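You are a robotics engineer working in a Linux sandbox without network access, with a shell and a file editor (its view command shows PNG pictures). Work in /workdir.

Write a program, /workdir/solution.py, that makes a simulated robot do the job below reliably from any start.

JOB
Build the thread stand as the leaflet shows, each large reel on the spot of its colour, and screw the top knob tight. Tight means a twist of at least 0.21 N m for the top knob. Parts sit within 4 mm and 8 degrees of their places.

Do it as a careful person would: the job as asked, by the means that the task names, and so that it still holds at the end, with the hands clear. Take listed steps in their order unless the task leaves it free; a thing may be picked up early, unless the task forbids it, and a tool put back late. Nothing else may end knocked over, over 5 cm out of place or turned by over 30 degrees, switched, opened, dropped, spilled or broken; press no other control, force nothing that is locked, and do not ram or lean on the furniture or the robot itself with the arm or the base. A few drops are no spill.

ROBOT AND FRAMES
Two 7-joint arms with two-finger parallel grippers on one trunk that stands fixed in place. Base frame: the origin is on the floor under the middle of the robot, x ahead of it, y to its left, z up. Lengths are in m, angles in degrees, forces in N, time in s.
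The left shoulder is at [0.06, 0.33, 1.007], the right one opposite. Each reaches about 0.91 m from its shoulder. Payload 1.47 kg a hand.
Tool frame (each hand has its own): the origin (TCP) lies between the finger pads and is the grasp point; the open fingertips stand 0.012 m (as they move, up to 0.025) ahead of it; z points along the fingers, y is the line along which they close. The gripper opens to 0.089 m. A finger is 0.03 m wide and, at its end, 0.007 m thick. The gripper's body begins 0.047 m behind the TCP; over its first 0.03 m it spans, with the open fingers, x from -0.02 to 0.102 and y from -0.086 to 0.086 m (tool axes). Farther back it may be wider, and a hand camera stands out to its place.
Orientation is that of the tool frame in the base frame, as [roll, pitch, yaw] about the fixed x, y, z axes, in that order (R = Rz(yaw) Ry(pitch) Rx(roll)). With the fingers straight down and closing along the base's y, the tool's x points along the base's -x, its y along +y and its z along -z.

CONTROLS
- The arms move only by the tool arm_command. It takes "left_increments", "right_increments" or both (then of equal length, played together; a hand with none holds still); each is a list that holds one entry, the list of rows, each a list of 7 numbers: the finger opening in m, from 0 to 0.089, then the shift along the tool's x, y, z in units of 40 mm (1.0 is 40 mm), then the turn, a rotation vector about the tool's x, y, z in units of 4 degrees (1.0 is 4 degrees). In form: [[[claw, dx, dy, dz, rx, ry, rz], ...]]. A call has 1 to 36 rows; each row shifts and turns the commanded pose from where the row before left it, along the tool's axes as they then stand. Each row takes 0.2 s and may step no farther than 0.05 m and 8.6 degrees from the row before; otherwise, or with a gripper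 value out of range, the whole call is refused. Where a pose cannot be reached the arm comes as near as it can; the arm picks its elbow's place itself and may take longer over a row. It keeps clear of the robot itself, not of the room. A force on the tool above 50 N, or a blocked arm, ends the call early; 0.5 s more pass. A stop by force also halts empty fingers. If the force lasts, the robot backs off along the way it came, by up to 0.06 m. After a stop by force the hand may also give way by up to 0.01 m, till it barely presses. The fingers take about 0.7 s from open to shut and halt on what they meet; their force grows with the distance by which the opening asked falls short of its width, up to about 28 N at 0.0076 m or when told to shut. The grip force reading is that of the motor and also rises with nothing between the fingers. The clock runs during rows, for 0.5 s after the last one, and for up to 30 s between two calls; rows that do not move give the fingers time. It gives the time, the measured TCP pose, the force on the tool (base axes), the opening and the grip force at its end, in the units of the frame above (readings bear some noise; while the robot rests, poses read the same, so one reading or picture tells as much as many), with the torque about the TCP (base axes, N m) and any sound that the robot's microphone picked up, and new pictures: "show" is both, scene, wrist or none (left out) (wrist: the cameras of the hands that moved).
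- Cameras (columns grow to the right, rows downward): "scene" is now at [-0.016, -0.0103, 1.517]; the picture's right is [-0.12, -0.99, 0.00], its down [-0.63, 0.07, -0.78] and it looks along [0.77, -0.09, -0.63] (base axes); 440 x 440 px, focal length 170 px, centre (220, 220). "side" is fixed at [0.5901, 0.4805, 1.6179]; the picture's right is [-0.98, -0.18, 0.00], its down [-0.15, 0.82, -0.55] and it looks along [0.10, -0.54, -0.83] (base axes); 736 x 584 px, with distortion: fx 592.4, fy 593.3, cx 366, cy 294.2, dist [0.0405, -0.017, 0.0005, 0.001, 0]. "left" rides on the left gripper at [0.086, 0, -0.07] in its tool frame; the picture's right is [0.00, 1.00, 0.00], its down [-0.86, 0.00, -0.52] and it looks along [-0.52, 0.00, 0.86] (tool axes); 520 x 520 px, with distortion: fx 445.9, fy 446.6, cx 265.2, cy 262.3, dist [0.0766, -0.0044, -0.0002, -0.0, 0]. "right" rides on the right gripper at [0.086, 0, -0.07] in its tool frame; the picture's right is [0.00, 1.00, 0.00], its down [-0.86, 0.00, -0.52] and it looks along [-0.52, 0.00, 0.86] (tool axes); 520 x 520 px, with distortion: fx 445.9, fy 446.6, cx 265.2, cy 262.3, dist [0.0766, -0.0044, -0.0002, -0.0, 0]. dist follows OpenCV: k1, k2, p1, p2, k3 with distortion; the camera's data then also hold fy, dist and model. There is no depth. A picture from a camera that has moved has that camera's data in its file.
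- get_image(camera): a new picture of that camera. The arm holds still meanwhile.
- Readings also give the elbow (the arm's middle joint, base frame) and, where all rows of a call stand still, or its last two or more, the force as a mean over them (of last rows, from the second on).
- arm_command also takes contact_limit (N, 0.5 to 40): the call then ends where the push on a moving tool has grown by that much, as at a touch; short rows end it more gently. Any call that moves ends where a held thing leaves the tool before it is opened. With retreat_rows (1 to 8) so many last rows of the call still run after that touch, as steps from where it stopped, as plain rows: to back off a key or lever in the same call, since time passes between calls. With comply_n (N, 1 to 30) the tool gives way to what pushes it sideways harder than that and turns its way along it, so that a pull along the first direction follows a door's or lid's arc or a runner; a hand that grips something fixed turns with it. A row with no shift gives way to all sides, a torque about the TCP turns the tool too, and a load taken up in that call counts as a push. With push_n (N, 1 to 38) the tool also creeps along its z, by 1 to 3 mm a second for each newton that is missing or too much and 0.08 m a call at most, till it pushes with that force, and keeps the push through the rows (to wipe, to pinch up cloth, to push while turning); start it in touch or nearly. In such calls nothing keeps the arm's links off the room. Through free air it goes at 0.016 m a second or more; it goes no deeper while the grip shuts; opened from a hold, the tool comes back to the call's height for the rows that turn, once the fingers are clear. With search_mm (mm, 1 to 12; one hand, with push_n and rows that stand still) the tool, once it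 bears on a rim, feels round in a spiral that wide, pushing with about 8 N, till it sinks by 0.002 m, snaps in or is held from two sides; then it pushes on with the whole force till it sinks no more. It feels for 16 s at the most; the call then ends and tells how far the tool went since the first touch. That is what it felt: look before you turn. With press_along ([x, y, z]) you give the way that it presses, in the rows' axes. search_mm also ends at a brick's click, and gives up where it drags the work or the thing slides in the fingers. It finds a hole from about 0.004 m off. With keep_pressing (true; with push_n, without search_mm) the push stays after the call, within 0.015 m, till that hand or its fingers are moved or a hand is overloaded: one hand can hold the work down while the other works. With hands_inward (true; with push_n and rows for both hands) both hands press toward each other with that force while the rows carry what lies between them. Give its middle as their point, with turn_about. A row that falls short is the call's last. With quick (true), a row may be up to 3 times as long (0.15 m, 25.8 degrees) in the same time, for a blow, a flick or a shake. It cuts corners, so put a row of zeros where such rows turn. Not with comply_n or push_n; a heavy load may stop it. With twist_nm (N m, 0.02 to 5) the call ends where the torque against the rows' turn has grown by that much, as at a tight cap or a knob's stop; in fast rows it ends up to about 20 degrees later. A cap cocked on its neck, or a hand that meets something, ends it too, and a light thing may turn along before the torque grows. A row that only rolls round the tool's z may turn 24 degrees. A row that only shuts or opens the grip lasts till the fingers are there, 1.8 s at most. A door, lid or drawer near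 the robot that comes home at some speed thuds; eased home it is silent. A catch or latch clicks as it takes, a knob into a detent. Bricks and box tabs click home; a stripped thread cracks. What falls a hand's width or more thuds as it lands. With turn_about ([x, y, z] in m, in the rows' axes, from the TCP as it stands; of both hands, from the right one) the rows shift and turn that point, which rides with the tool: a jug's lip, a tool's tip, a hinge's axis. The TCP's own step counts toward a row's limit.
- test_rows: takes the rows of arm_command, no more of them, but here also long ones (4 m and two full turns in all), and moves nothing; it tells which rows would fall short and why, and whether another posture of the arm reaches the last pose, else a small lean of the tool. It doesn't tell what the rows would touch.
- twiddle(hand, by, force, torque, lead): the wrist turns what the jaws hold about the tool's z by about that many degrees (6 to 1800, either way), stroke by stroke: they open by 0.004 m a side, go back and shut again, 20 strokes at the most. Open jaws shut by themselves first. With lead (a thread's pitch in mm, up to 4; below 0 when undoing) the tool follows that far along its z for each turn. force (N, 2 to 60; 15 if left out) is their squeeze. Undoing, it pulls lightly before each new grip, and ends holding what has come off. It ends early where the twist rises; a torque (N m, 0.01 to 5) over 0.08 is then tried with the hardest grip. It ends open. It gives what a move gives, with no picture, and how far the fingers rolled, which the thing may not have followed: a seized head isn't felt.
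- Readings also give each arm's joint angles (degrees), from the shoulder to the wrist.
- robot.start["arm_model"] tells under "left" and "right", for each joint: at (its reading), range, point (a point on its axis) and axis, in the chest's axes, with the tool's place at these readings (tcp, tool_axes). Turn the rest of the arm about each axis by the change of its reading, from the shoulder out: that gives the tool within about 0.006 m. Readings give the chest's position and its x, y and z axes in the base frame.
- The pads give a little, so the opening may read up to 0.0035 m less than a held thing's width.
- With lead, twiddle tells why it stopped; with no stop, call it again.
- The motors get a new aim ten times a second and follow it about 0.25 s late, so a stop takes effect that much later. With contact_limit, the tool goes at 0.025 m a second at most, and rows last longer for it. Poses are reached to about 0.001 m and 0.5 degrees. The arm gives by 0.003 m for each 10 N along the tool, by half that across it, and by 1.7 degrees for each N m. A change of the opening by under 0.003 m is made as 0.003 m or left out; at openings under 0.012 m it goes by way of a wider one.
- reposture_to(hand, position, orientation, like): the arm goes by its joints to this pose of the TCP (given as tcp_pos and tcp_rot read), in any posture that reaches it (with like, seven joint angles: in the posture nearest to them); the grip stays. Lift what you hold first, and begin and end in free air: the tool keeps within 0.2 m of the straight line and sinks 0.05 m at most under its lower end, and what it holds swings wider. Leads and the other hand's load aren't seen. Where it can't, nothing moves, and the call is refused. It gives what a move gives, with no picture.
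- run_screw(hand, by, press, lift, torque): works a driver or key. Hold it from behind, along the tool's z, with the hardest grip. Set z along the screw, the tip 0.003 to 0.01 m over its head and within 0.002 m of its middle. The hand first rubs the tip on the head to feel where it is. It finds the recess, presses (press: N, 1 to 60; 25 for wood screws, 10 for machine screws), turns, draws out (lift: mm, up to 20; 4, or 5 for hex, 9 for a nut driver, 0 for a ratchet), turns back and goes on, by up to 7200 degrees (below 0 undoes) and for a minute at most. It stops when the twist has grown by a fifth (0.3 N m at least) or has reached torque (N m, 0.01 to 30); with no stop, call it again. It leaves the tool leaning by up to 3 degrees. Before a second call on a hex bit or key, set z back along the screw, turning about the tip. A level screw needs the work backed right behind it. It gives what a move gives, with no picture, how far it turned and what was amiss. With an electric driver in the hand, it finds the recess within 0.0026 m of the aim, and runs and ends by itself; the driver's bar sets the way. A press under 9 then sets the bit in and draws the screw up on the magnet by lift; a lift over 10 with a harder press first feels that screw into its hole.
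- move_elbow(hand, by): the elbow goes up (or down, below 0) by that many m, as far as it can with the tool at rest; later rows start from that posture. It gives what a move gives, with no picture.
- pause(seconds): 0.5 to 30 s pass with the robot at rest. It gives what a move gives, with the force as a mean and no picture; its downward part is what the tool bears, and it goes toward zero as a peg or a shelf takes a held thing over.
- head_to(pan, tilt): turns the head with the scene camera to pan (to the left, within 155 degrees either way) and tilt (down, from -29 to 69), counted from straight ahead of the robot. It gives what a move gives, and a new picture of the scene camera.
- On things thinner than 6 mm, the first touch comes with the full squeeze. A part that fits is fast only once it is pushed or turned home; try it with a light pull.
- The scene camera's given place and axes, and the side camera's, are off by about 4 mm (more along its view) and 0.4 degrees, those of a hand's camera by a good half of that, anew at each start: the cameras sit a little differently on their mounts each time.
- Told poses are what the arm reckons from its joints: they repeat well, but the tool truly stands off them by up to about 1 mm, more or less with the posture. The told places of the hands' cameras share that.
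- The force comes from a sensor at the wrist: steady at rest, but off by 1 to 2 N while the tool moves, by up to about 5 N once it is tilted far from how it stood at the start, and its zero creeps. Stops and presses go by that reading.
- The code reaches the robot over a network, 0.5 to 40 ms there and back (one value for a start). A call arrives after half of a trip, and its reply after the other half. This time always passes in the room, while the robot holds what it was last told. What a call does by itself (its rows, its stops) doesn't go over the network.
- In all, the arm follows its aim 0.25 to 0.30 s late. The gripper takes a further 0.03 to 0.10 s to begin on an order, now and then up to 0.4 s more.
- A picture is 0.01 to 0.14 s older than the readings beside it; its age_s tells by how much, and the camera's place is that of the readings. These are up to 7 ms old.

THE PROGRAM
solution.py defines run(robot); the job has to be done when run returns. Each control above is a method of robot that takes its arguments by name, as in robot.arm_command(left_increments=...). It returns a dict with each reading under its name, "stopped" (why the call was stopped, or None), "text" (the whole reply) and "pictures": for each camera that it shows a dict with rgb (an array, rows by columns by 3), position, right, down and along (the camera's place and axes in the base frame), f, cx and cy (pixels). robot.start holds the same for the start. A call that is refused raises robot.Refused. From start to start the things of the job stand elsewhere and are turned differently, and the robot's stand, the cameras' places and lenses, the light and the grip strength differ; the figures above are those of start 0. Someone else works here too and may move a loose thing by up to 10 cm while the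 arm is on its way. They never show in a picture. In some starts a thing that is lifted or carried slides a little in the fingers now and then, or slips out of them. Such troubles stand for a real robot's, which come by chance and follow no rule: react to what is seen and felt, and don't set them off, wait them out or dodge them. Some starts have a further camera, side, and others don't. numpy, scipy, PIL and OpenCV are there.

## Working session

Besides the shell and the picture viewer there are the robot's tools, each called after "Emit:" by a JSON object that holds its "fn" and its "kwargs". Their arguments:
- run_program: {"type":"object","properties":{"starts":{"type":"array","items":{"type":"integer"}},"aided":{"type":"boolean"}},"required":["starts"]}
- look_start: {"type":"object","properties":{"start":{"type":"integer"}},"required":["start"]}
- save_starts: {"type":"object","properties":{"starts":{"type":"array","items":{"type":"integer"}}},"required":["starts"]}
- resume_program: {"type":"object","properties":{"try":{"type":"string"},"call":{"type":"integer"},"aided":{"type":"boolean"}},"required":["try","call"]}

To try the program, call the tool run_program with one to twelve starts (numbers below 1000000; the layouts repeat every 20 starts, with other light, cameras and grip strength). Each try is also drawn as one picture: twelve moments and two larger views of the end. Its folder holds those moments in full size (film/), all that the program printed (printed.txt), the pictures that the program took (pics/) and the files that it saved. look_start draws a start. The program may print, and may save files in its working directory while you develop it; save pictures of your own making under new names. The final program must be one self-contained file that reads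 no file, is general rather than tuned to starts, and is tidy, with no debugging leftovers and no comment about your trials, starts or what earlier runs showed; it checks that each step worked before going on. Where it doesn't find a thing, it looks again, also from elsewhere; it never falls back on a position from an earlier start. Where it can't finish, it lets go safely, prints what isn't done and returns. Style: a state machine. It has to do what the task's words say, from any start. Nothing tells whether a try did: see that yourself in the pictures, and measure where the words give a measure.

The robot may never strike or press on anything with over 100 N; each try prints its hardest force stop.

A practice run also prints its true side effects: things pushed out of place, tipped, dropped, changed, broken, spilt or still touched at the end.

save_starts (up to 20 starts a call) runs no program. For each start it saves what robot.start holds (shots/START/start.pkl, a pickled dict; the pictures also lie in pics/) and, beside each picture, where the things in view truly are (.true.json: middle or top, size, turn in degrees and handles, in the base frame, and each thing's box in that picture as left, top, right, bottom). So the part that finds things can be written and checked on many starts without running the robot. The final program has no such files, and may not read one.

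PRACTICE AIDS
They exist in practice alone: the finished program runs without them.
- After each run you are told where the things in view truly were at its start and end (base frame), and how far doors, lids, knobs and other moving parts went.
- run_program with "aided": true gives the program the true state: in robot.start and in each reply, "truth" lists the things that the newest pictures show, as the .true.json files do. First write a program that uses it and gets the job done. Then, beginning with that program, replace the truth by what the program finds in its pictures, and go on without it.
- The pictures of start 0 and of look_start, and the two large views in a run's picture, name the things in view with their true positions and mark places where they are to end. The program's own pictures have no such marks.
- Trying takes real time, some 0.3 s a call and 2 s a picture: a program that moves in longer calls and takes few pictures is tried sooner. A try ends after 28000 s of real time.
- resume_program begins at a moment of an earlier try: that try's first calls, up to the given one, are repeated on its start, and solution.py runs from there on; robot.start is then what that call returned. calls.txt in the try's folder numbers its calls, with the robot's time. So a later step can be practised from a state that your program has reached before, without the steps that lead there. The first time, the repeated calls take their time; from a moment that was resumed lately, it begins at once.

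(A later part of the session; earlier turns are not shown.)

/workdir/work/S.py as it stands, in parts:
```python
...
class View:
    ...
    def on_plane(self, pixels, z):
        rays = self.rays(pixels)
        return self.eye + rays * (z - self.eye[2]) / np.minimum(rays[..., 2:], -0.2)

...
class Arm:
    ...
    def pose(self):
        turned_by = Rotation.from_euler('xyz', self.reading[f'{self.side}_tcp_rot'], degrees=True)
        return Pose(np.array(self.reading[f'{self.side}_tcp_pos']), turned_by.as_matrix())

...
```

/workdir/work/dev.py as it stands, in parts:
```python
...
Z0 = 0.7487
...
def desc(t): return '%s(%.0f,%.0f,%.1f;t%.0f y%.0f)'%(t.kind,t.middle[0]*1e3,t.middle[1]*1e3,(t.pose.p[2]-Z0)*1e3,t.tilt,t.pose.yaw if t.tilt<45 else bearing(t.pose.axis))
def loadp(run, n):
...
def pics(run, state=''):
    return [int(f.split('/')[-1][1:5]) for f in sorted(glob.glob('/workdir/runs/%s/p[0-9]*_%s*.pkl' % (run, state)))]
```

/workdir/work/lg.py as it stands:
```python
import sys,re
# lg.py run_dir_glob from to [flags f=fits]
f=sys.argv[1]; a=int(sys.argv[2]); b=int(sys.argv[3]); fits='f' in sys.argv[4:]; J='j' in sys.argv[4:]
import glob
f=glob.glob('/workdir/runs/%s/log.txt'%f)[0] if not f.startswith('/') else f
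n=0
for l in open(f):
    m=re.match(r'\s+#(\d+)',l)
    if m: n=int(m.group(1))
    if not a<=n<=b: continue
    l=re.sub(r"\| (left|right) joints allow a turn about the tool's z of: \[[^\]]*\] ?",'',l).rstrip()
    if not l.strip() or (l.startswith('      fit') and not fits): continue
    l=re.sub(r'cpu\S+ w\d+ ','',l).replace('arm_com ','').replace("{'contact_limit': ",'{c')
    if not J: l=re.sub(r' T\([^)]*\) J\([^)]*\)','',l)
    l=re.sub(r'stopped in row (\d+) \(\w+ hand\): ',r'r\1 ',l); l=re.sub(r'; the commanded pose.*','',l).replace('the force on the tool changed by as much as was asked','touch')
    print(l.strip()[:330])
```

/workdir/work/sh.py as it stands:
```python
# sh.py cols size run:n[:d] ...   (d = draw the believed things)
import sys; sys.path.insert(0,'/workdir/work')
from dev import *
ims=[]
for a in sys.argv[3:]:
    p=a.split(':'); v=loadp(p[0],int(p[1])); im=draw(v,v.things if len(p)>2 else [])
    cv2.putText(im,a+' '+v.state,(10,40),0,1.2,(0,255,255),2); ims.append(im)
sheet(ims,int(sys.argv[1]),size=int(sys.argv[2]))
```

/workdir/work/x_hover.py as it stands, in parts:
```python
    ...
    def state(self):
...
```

```bash
cd /workdir; export OMP_NUM_THREADS=1 OPENBLAS_NUM_THREADS=1; cat > work/t40.py <<'E'
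"""loose things known at each picture: t40.py run from to"""
import sys; sys.path.insert(0,'/workdir/work')
from dev import *
run=sys.argv[1]; last=None
for n in pics(run):
    if int(sys.argv[2])<=n<=int(sys.argv[3]):
        v=loadp(run,n); odd=[desc(t) for t in v.things if not t.seat and t.kind!='base' and (t.tilt>5 or abs(t.pose.p[2]-Z0)>.004)]
        c=v.on_plane(v.centre,Z0); k=len(v.things)
        print(n,v.state[:4],'(%.2f,%.2f)'%tuple(c[:2]),k,odd if odd!=last else '"'); last=odd
E
python3 work/t40.py 012_start118 150 400 | cut -c1-170 | head -70
```

```text
161 surv (0.81,-0.12) 13 []
168 exam (0.87,-0.12) 14 ['column(860,-128,21.6;t100 y-127)']
175 surv (0.60,-0.21) 6 []
182 surv (0.60,-0.20) 10 "
189 surv (0.60,-0.21) 10 "
196 surv (0.60,-0.21) 10 "
203 surv (0.86,-0.13) 10 "
210 surv (0.73,-0.26) 11 ['small(957,-166,10.6;t70 y2)']
217 surv (0.69,-0.39) 12 "
225 exam (0.96,-0.17) 14 ['small(957,-166,10.6;t70 y2)', 'column(521,-425,4.0;t90 y-90)']
232 exam (0.52,-0.43) 14 ['small(951,-167,12.7;t68 y1)', 'column(521,-425,4.0;t90 y-90)']
239 surv (0.52,-0.43) 13 ['small(951,-167,12.7;t68 y1)']
246 exam (0.96,-0.17) 14 ['small(951,-167,12.7;t68 y1)', 'knob(610,-384,8.0;t18 y-179)', 'column(491,-502,9.2;t89 y0)']
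253 exam (0.50,-0.50) 14 ['small(950,-168,11.9;t62 y3)', 'knob(610,-384,8.0;t18 y-179)', 'column(491,-502,9.2;t89 y0)']
260 surv (0.49,-0.50) 13 ['small(950,-168,11.9;t62 y3)', 'knob(610,-384,8.0;t18 y-179)']
264 surv (0.60,-0.40) 13 ['small(950,-168,11.9;t62 y3)', 'knob(611,-381,8.0;t18 y-179)']
266 surv (0.45,-0.25) 13 ['small(950,-168,11.9;t62 y3)', 'knob(605,-385,8.0;t18 y-179)']
268 surv (0.80,-0.45) 12 ['small(950,-168,11.9;t62 y3)']
270 surv (0.70,-0.25) 12 "
272 surv (0.60,-0.13) 12 "
274 surv (0.88,-0.17) 12 "
276 surv (0.75,-0.00) 12 ['small(882,-106,1.6;t88 y142)']
280 surv (0.60,0.13) 11 []
282 surv (0.45,0.25) 13 ['column(498,102,12.1;t98 y-0)']
284 surv (0.88,0.17) 12 []
286 surv (0.70,0.25) 12 "
288 surv (0.60,0.40) 12 "
290 surv (0.80,0.45) 13 ['small(579,374,3.8;t91 y90)']
295 surv (0.50,0.10) 13 "
299 surv (0.60,0.13) 13 "
301 surv (0.45,0.25) 13 "
303 surv (0.70,0.25) 12 []
306 surv (0.60,-0.13) 12 "
308 surv (0.75,-0.00) 12 "
311 surv (0.60,0.40) 13 ['column(859,-129,15.6;t91 y-128)']
317 exam (0.87,-0.12) 14 ['column(859,-129,15.6;t91 y-128)', 'small(579,373,4.1;t92 y90)']
324 exam (0.58,0.37) 14 ['column(861,-129,13.9;t90 y-129)', 'small(579,373,4.1;t92 y90)']
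332 surv (0.58,0.37) 13 ['column(861,-129,13.9;t90 y-129)']
336 surv (0.60,0.40) 13 "
338 surv (0.70,0.25) 13 "
340 surv (0.45,0.25) 13 "
342 surv (0.80,0.45) 13 "
348 exam (0.87,-0.12) 14 ['column(861,-129,13.9;t90 y-129)', 'small(649,405,8.5;t81 y-90)']
356 exam (0.65,0.41) 14 ['column(861,-129,13.2;t91 y-129)', 'small(649,405,8.5;t81 y-90)']
363 surv (0.65,0.41) 13 ['column(861,-129,13.2;t91 y-129)']
367 surv (0.60,0.40) 13 "
369 surv (0.80,0.45) 13 "
371 surv (0.70,0.25) 13 "
377 exam (0.87,-0.13) 14 ['column(861,-129,13.2;t91 y-129)', 'small(934,175,6.6;t97 y89)']
386 appr (0.88,-0.11) 14 ['column(860,-129,13.2;t91 y-129)', 'small(934,175,6.6;t97 y89)']
394 alig (0.97,-0.31) 14 ['column(849,-242,11.1;t0 y-30)', 'small(934,175,6.6;t97 y89)']
397 alig (0.96,-0.31) 14 ['column(850,-242,10.7;t1 y-30)', 'small(934,175,6.6;t97 y89)']
```

```bash
cd /workdir; python3 work/sh.py 4 400 012_start118:161 012_start118:168:d 012_start118:203 012_start118:210:d 012_start118:225:d 012_start118:232:d 012_start118:264:d 012_start118:274 012_start118:311 012_start118:324:d 012_start118:377:d 012_start118:386:d; python3 work/lg.py 012_start118 160 172 f | cut -c1-170
```

```text
#160 t234 r n3  -> p(776.2,-129.1,972.5) r(179.8,-30.9,15.1) gap88.8 F(-0.3,-0.2,-0.1)
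#161 pic right cpu0.0
== examine t234
#163 t254 r n4  -> p(775.9,-129.2,1027.3) r(179.8,-30.9,15.1) gap88.8 F(-0.7,-0.4,-0.6)
#164 t256 repostu r n0  -> p(812.3,-191.3,1027.1) r(180.0,-60.0,52.9) gap88.8 F(-1.4,-1.1,0.5)
#165 t257 r n3  -> p(813.0,-190.1,1027.5) r(180.0,-59.9,52.9) gap88.8 F(-1.2,-1.2,0.1)
#167 t260 r n8  -> p(812.5,-191.1,829.4) r(-180.0,-60.0,52.9) gap88.8 F(-1.4,-0.9,0.1)
#168 pic right cpu0.0
== choose t260
== rethink t260
== choose t260
== survey t260
#170 t268 r n9  -> p(812.1,-191.3,1027.9) r(-180.0,-60.0,52.9) gap88.8 F(-1.3,-0.8,0.0)
#171 t270 repostu r n0  -> p(568.0,-214.6,1027.7) r(-179.7,-31.2,14.8) gap88.8 F(-0.2,-0.3,-0.2)
#172 t271 r n3  -> p(568.1,-214.4,1027.4) r(179.7,-30.9,15.1) gap88.8 F(-0.5,-0.2,-0.2)
```

View /workdir/work/a.png

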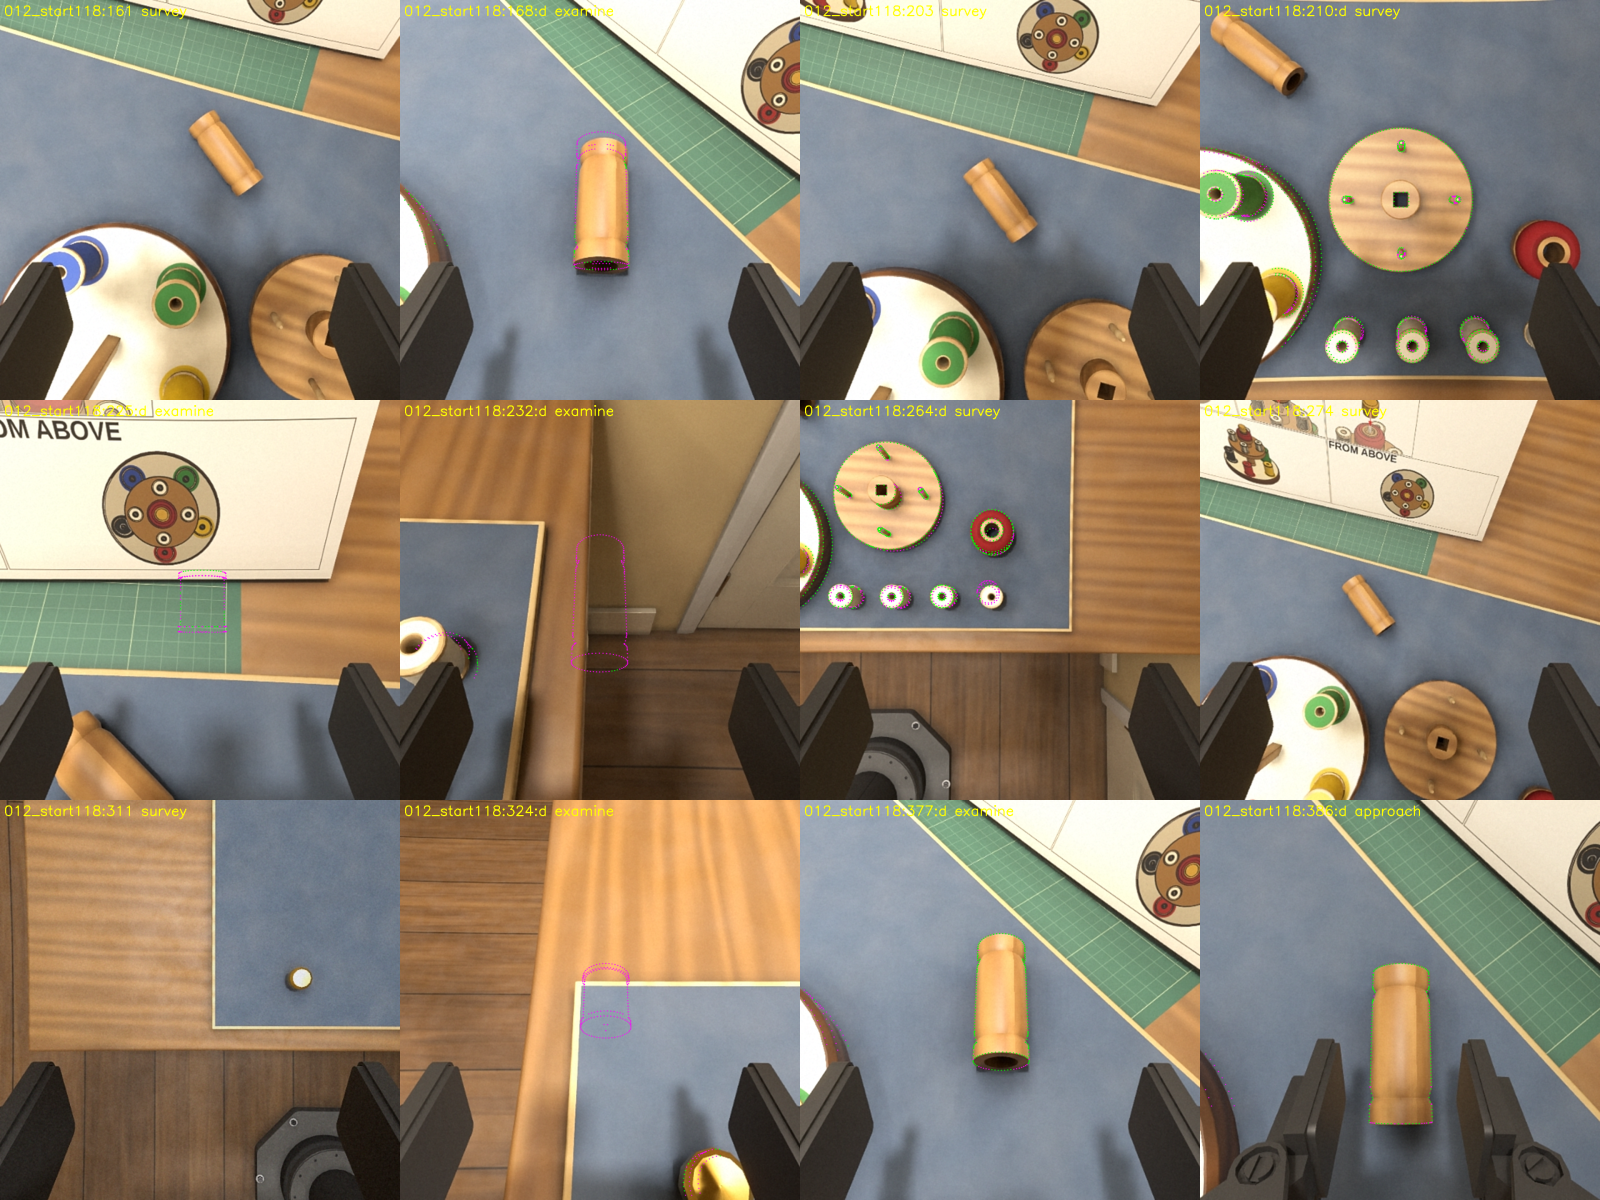

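```bash
cd /workdir; F='s/ w[^ ]* / /; s/ J(.*)//; s/cpu[^ ]* //; s/arm_com //'; grep -A75 "DROP lower knob" runs/012_start122/log.txt | sed -e "$F" | grep -vE "repostu|^== (choose|examine)|fit (tier|base|knob.*t1[78])" | cut -c1-175
```

```text
   DROP lower knob(677.8,-75.3,946.9;t0.8 y-45)
   #356 t536 r n2  -> p(677.6,-75.4,974.2) r(-179.9,1.7,30.2) gap30.4 F(0.1,-0.4,-0.2) T(0.06,0.00,0.01) 
      | right joints allow a turn about the tool's z of: [190.0, -170.0]
   #358 t538 r n3  -> p(676.6,-75.6,1008.8) r(-179.9,1.6,30.1) gap30.4 F(0.3,-0.4,0.0) T(0.04,0.02,0.02) 
      | right joints allow a turn about the tool's z of: [180.0, -170.0]
   #359 t538 r n2  -> p(676.6,-75.6,1008.5) r(-179.9,1.7,30.2) gap30.4 F(0.2,-0.3,-0.2) T(0.05,0.01,0.02) 
      | right hand out of reach, approached as far as the arm can: row 1 (row 1: the arm is stretched; short by 0.004 m and 0.0 degrees) | right joints allow a turn about the 
   SETBACK the right hand did not arrive
== recover t538 right knob(678.0,-75.5,946.3;t0.8 y-45) pitch0 -> top knob knob(678.7,-74.6,920.8;t0.0 y1)
   #360 t539 r n1  -> p(676.3,-75.8,1012.1) r(-180.0,1.5,30.2) gap30.4 F(0.2,-0.4,-0.2) T(0.06,-0.01,0.02) 
      | right hand out of reach, approached as far as the arm can: row 1 (row 1: the arm is stretched; short by 0.017 m and 0.0 degrees) | right joints allow a turn about the 
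== survey t539 
   #362 t543 r n2  -> p(641.6,-85.0,1027.9) r(-179.9,-31.1,14.9) gap88.8 F(0.0,-0.5,-0.4) T(0.08,-0.06,0.06) 
      | right joints allow a turn about the tool's z of: [170.0, -190.0]
   #363 t544 r n3  -> p(641.6,-85.0,1027.9) r(-179.9,-31.1,14.9) gap88.8 F(-0.1,-0.4,-0.4) T(0.06,-0.07,0.05) 
      | right joints allow a turn about the tool's z of: [170.0, -190.0]
   #365 t546 r n3  -> p(641.2,-85.4,973.0) r(179.9,-30.7,15.0) gap88.8 F(0.0,-0.3,-0.3) T(0.05,-0.06,0.05) 
      | right joints allow a turn about the tool's z of: [200.0, -200.0]
   #366 pic right cpu0.0
== approach t546 right knob(677.9,-74.7,927.9;t0.4 y-0) pitch0 -> top knob knob(678.3,-74.7,920.8;t0.0 y1)
   #368 t562 r n4  -> p(641.3,-85.0,1027.8) r(179.9,-30.6,15.0) gap88.8 F(0.0,-0.3,-0.3) T(0.03,-0.05,0.04) 
      | right joints allow a turn about the tool's z of: [170.0, -190.0]
   #370 t566 r n2  -> p(659.5,-82.3,1028.0) r(-179.8,0.1,0.2) gap38.8 F(0.2,-0.5,-0.1) T(0.07,0.01,0.02) 
      | right joints allow a turn about the tool's z of: [160.0, -210.0]
   #372 t568 r n10  -> p(678.0,-75.1,998.5) r(179.7,0.8,-0.2) gap38.8 F(0.2,-0.5,-0.9) T(0.06,-0.01,0.02) 
      | right joints allow a turn about the tool's z of: [160.0, -200.0]
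   #373 t569 r n2  -> p(677.9,-75.0,994.2) r(179.8,0.6,-0.2) gap38.8 F(0.3,-0.3,-0.1) T(0.04,0.01,0.02) 
      | right joints allow a turn about the tool's z of: [160.0, -210.0]
   #374 pic right cpu0.0
      fit knob(677.9,-74.7,927.9;t0.4 y-0) -> (678.2,-74.8,927.7;t0.4 y-0) s0.74 n135 v0.97
      fit knob(678.2,-74.8,927.7;t0.4 y-0) -> (678.4,-74.7,927.9;t0.4 y-0) s0.76 n142 v0.97
== grasp t569 right knob(678.2,-74.8,927.7;t0.4 y-0) pitch0 -> top knob knob(678.3,-74.7,920.8;t0.0 y1)
   #375 t572 r n8 {'contact_limit': 4} -> p(677.7,-74.8,956.3) r(179.8,0.6,-0.2) gap38.8 F(0.3,-0.5,0.0) T(0.07,0.02,0.03) 
      | right joints allow a turn about the tool's z of: [160.0, -210.0]
   #376 t573 r n2  -> p(677.7,-74.8,956.3) r(179.8,0.6,-0.2) gap27.2 F(0.2,-0.4,0.0) T(0.08,0.01,0.02) 
      | right joints allow a turn about the tool's z of: [160.0, -210.0]
== carry t573 right knob(678.2,-74.9,927.7;t0.4 y-0) pitch0 -> top knob knob(678.3,-74.7,920.8;t0.0 y1)
   #377 t574 r n3  -> p(677.7,-75.0,984.4) r(179.8,0.6,-0.2) gap0.0 F(0.1,-0.3,-0.2) T(0.05,-0.01,0.03): the held thing left the tool; the commanded pose is now the measured o
      | right joints allow a turn about the tool's z of: [160.0, -210.0]
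   SETBACK the knob slipped out of the right hand
== recover t574 right knob(678.2,-75.1,955.8;t0.4 y-0) pitch0 -> top knob knob(678.3,-74.7,920.8;t0.0 y1)
   #378 t576 r n2  -> p(677.7,-74.9,984.6) r(179.8,0.6,-0.2) gap12.0 F(0.1,-0.3,-0.2) T(0.04,-0.01,0.03) 
      | right joints allow a turn about the tool's z of: [160.0, -210.0]
   #379 t576 r n1  -> p(677.6,-74.9,1005.1) r(179.8,0.5,-0.2) gap12.0 F(0.2,-0.4,0.0) T(0.05,0.01,0.02) 
      | right joints allow a turn about the tool's z of: [160.0, -200.0]
== survey t576 
   #381 t580 r n13  -> p(659.5,-83.1,1028.3) r(179.8,0.6,-0.2) gap12.0 F(0.1,-0.4,-0.1) T(0.06,-0.01,0.02) 
      | right joints allow a turn about the tool's z of: [160.0, -210.0]
   #383 t583 r n2  -> p(641.9,-85.2,1028.1) r(179.9,-30.9,14.9) gap88.8 F(0.0,-0.6,-0.2) T(0.09,-0.04,0.07) 
      | right joints allow a turn about the tool's z of: [170.0, -190.0]
   #384 t584 r n3  -> p(642.1,-84.2,1027.7) r(179.9,-30.9,14.9) gap88.8 F(0.0,-0.6,-0.2) T(0.09,-0.05,0.08) 
      | right joints allow a turn about the tool's z of: [170.0, -190.0]
   #386 t586 r n3  -> p(642.4,-83.9,974.1) r(179.9,-30.9,14.9) gap88.8 F(-0.2,-0.5,-0.4) T(0.09,-0.07,0.06) 
      | right joints allow a turn about the tool's z of: [200.0, -200.0]
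   #387 pic right cpu0.0
== approach t586 right knob(675.3,-78.2,928.1;t1.0 y0) pitch0 -> top knob knob(675.8,-78.2,920.8;t0.0 y0)
   #389 t603 r n4  -> p(642.2,-84.1,1028.7) r(179.9,-31.1,15.0) gap88.8 F(-0.1,-0.5,-0.5) T(0.09,-0.07,0.06) 
      | right joints allow a turn about the tool's z of: [170.0, -190.0]
   #391 t606 r n2  -> p(657.2,-85.6,1027.6) r(179.8,0.6,0.1) gap40.0 F(0.0,-0.4,-0.1) T(0.06,-0.02,0.01) 
      | right joints allow a turn about the tool's z of: [160.0, -210.0]
   #393 t609 r n10  -> p(675.2,-77.3,1000.3) r(-179.8,0.7,0.0) gap40.0 F(0.1,-0.6,-0.1) T(0.09,-0.03,0.02) 
      | right joints allow a turn about the tool's z of: [160.0, -200.0]
   #394 t610 r n2  -> p(675.4,-77.6,995.2) r(-179.8,0.7,0.0) gap40.0 F(0.1,-0.6,-0.2) T(0.09,-0.02,0.01) 
      | right joints allow a turn about the tool's z of: [160.0, -210.0]
```

```bash
cd /workdir; F='s/ w[^ ]* / /; s/ J(.*)//; s/cpu[^ ]* //; s/arm_com //'; grep -B12 -A14 "SETBACK the fingers met" runs/012_start119/log.txt | sed -e "$F" | grep -vE "repostu|^== (choose|examine)|fit (tier|base)" | cut -c1-175; python3 work/t40.py 012_start113 70 230 | cut -c1-150 | head -30
```

```text
   #92 t142 l n3  -> p(696.8,207.0,1027.2) r(-179.8,-57.1,-15.0) gap47.6 F(0.0,-0.4,0.5) T(0.05,0.05,0.04) 
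      | left joints allow a turn about the tool's z of: [340.0, -350.0]
   #94 t144 l n8  -> p(696.9,206.6,844.7) r(180.0,-56.9,-15.3) gap47.6 F(0.2,-0.4,0.2) T(0.05,0.03,0.05) 
      | left joints allow a turn about the tool's z of: [300.0, -310.0]
   #95 pic left cpu0.0
      fit blue(710.1,281.1,747.8;t0.1 y0) -> (710.1,281.1,747.8;t0.1 y0) s0.00 n0 v0.00
      fit black(709.7,204.4,799.6;t179.9 y-84) -> (709.9,204.4,798.0;t179.5 y141) s0.87 n142 v1.00
== grasp t144 left black(709.9,204.4,798.0;t179.5 y141) pitch-123 ->  black(628.6,97.1,765.4;t90.0 y90)
   #96 t145 l n2  -> p(697.0,208.6,844.5) r(179.9,-56.4,-14.7) gap47.6 F(0.1,-0.4,0.2) T(0.04,0.03,0.05) 
      | left joints allow a turn about the tool's z of: [300.0, -310.0]
   #97 t147 l n9 {'contact_limit': 4} -> p(696.2,207.9,810.4) r(180.0,-56.3,-14.7) gap47.6 F(0.0,-0.4,0.1) T(0.04,0.01,0.05): the force on the tool changed by as much as was a
      | left joints allow a turn about the tool's z of: [300.0, -310.0]
   SETBACK the fingers met something above the black
== recover t147 left black(709.9,204.4,798.0;t179.5 y141) pitch-123 ->  black(628.6,97.1,765.4;t90.0 y90)
   #98 t148 l n1  -> p(695.6,208.4,830.1) r(179.9,-56.4,-14.7) gap47.6 F(0.2,-0.5,0.1) T(0.05,0.01,0.05) 
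      | left joints allow a turn about the tool's z of: [300.0, -310.0]
== survey t148 
   #100 t151 l n9  -> p(694.7,208.5,1028.1) r(179.9,-56.5,-14.7) gap47.6 F(-0.2,-0.3,0.1) T(0.03,-0.02,0.04) 
      | left joints allow a turn about the tool's z of: [250.0, -260.0]
   #102 t153 l n2  -> p(673.5,214.1,1027.7) r(180.0,-30.9,-15.0) gap88.8 F(-0.1,-0.3,0.1) T(0.04,-0.02,0.02) 
      | left joints allow a turn about the tool's z of: [170.0, -190.0]
   #103 t154 l n3  -> p(673.5,214.1,1027.7) r(180.0,-30.9,-15.0) gap88.8 F(0.0,-0.2,0.1) T(0.03,-0.01,0.01) 
      | left joints allow a turn about the tool's z of: [170.0, -190.0]
   #105 t156 l n3  -> p(673.0,214.2,972.4) r(180.0,-30.9,-15.0) gap88.8 F(0.0,-0.3,0.1) T(0.04,0.00,0.03) 
      | left joints allow a turn about the tool's z of: [210.0, -220.0]
75 rele (0.80,-0.05) 14 ['green(733,-114,21.9;t0 y0)']
84 appr (0.76,0.19) 14 []
103 surv (0.65,0.00) 13 "
107 surv (0.75,0.00) 13 "
112 exam (0.94,0.08) 14 ['black(939,75,16.3;t109 y-180)']
120 appr (0.65,0.23) 14 ['black(939,78,17.1;t112 y-180)']
128 surv (0.62,0.20) 13 "
135 exam (0.94,0.08) 14 "
143 appr (0.61,0.17) 14 ['black(939,78,17.8;t113 y-180)']
149 alig (0.63,-0.05) 14 ['black(939,78,17.8;t113 y-180)', 'red(598,-74,80.6;t0 y-15)']
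153 alig (0.63,-0.05) 14 ['black(939,78,17.8;t113 y-180)', 'red(596,-72,83.4;t0 y-15)']
159 rele (0.63,-0.05) 14 ['black(939,78,17.8;t113 y-180)', 'red(596,-71,21.9;t0 y-15)']
168 appr (0.77,0.28) 14 ['black(939,78,17.8;t113 y-180)']
174 alig (0.78,-0.07) 14 ['blue(732,-25,81.7;t0 y-45)', 'black(939,78,17.8;t113 y-180)']
177 alig (0.78,-0.08) 14 ['blue(734,-27,81.8;t0 y-45)', 'black(939,78,17.8;t113 y-180)']
183 rele (0.78,-0.08) 14 ['blue(734,-29,21.9;t0 y-45)', 'black(939,78,17.8;t113 y-180)']
191 surv (0.94,0.08) 5 []
200 surv (0.60,-0.20) 6 ['black(940,99,10.4;t95 y-180)']
207 surv (0.60,-0.20) 10 "
214 surv (0.60,-0.20) 10 "
221 surv (0.60,-0.21) 10 "
228 surv (0.76,-0.37) 10 "
```

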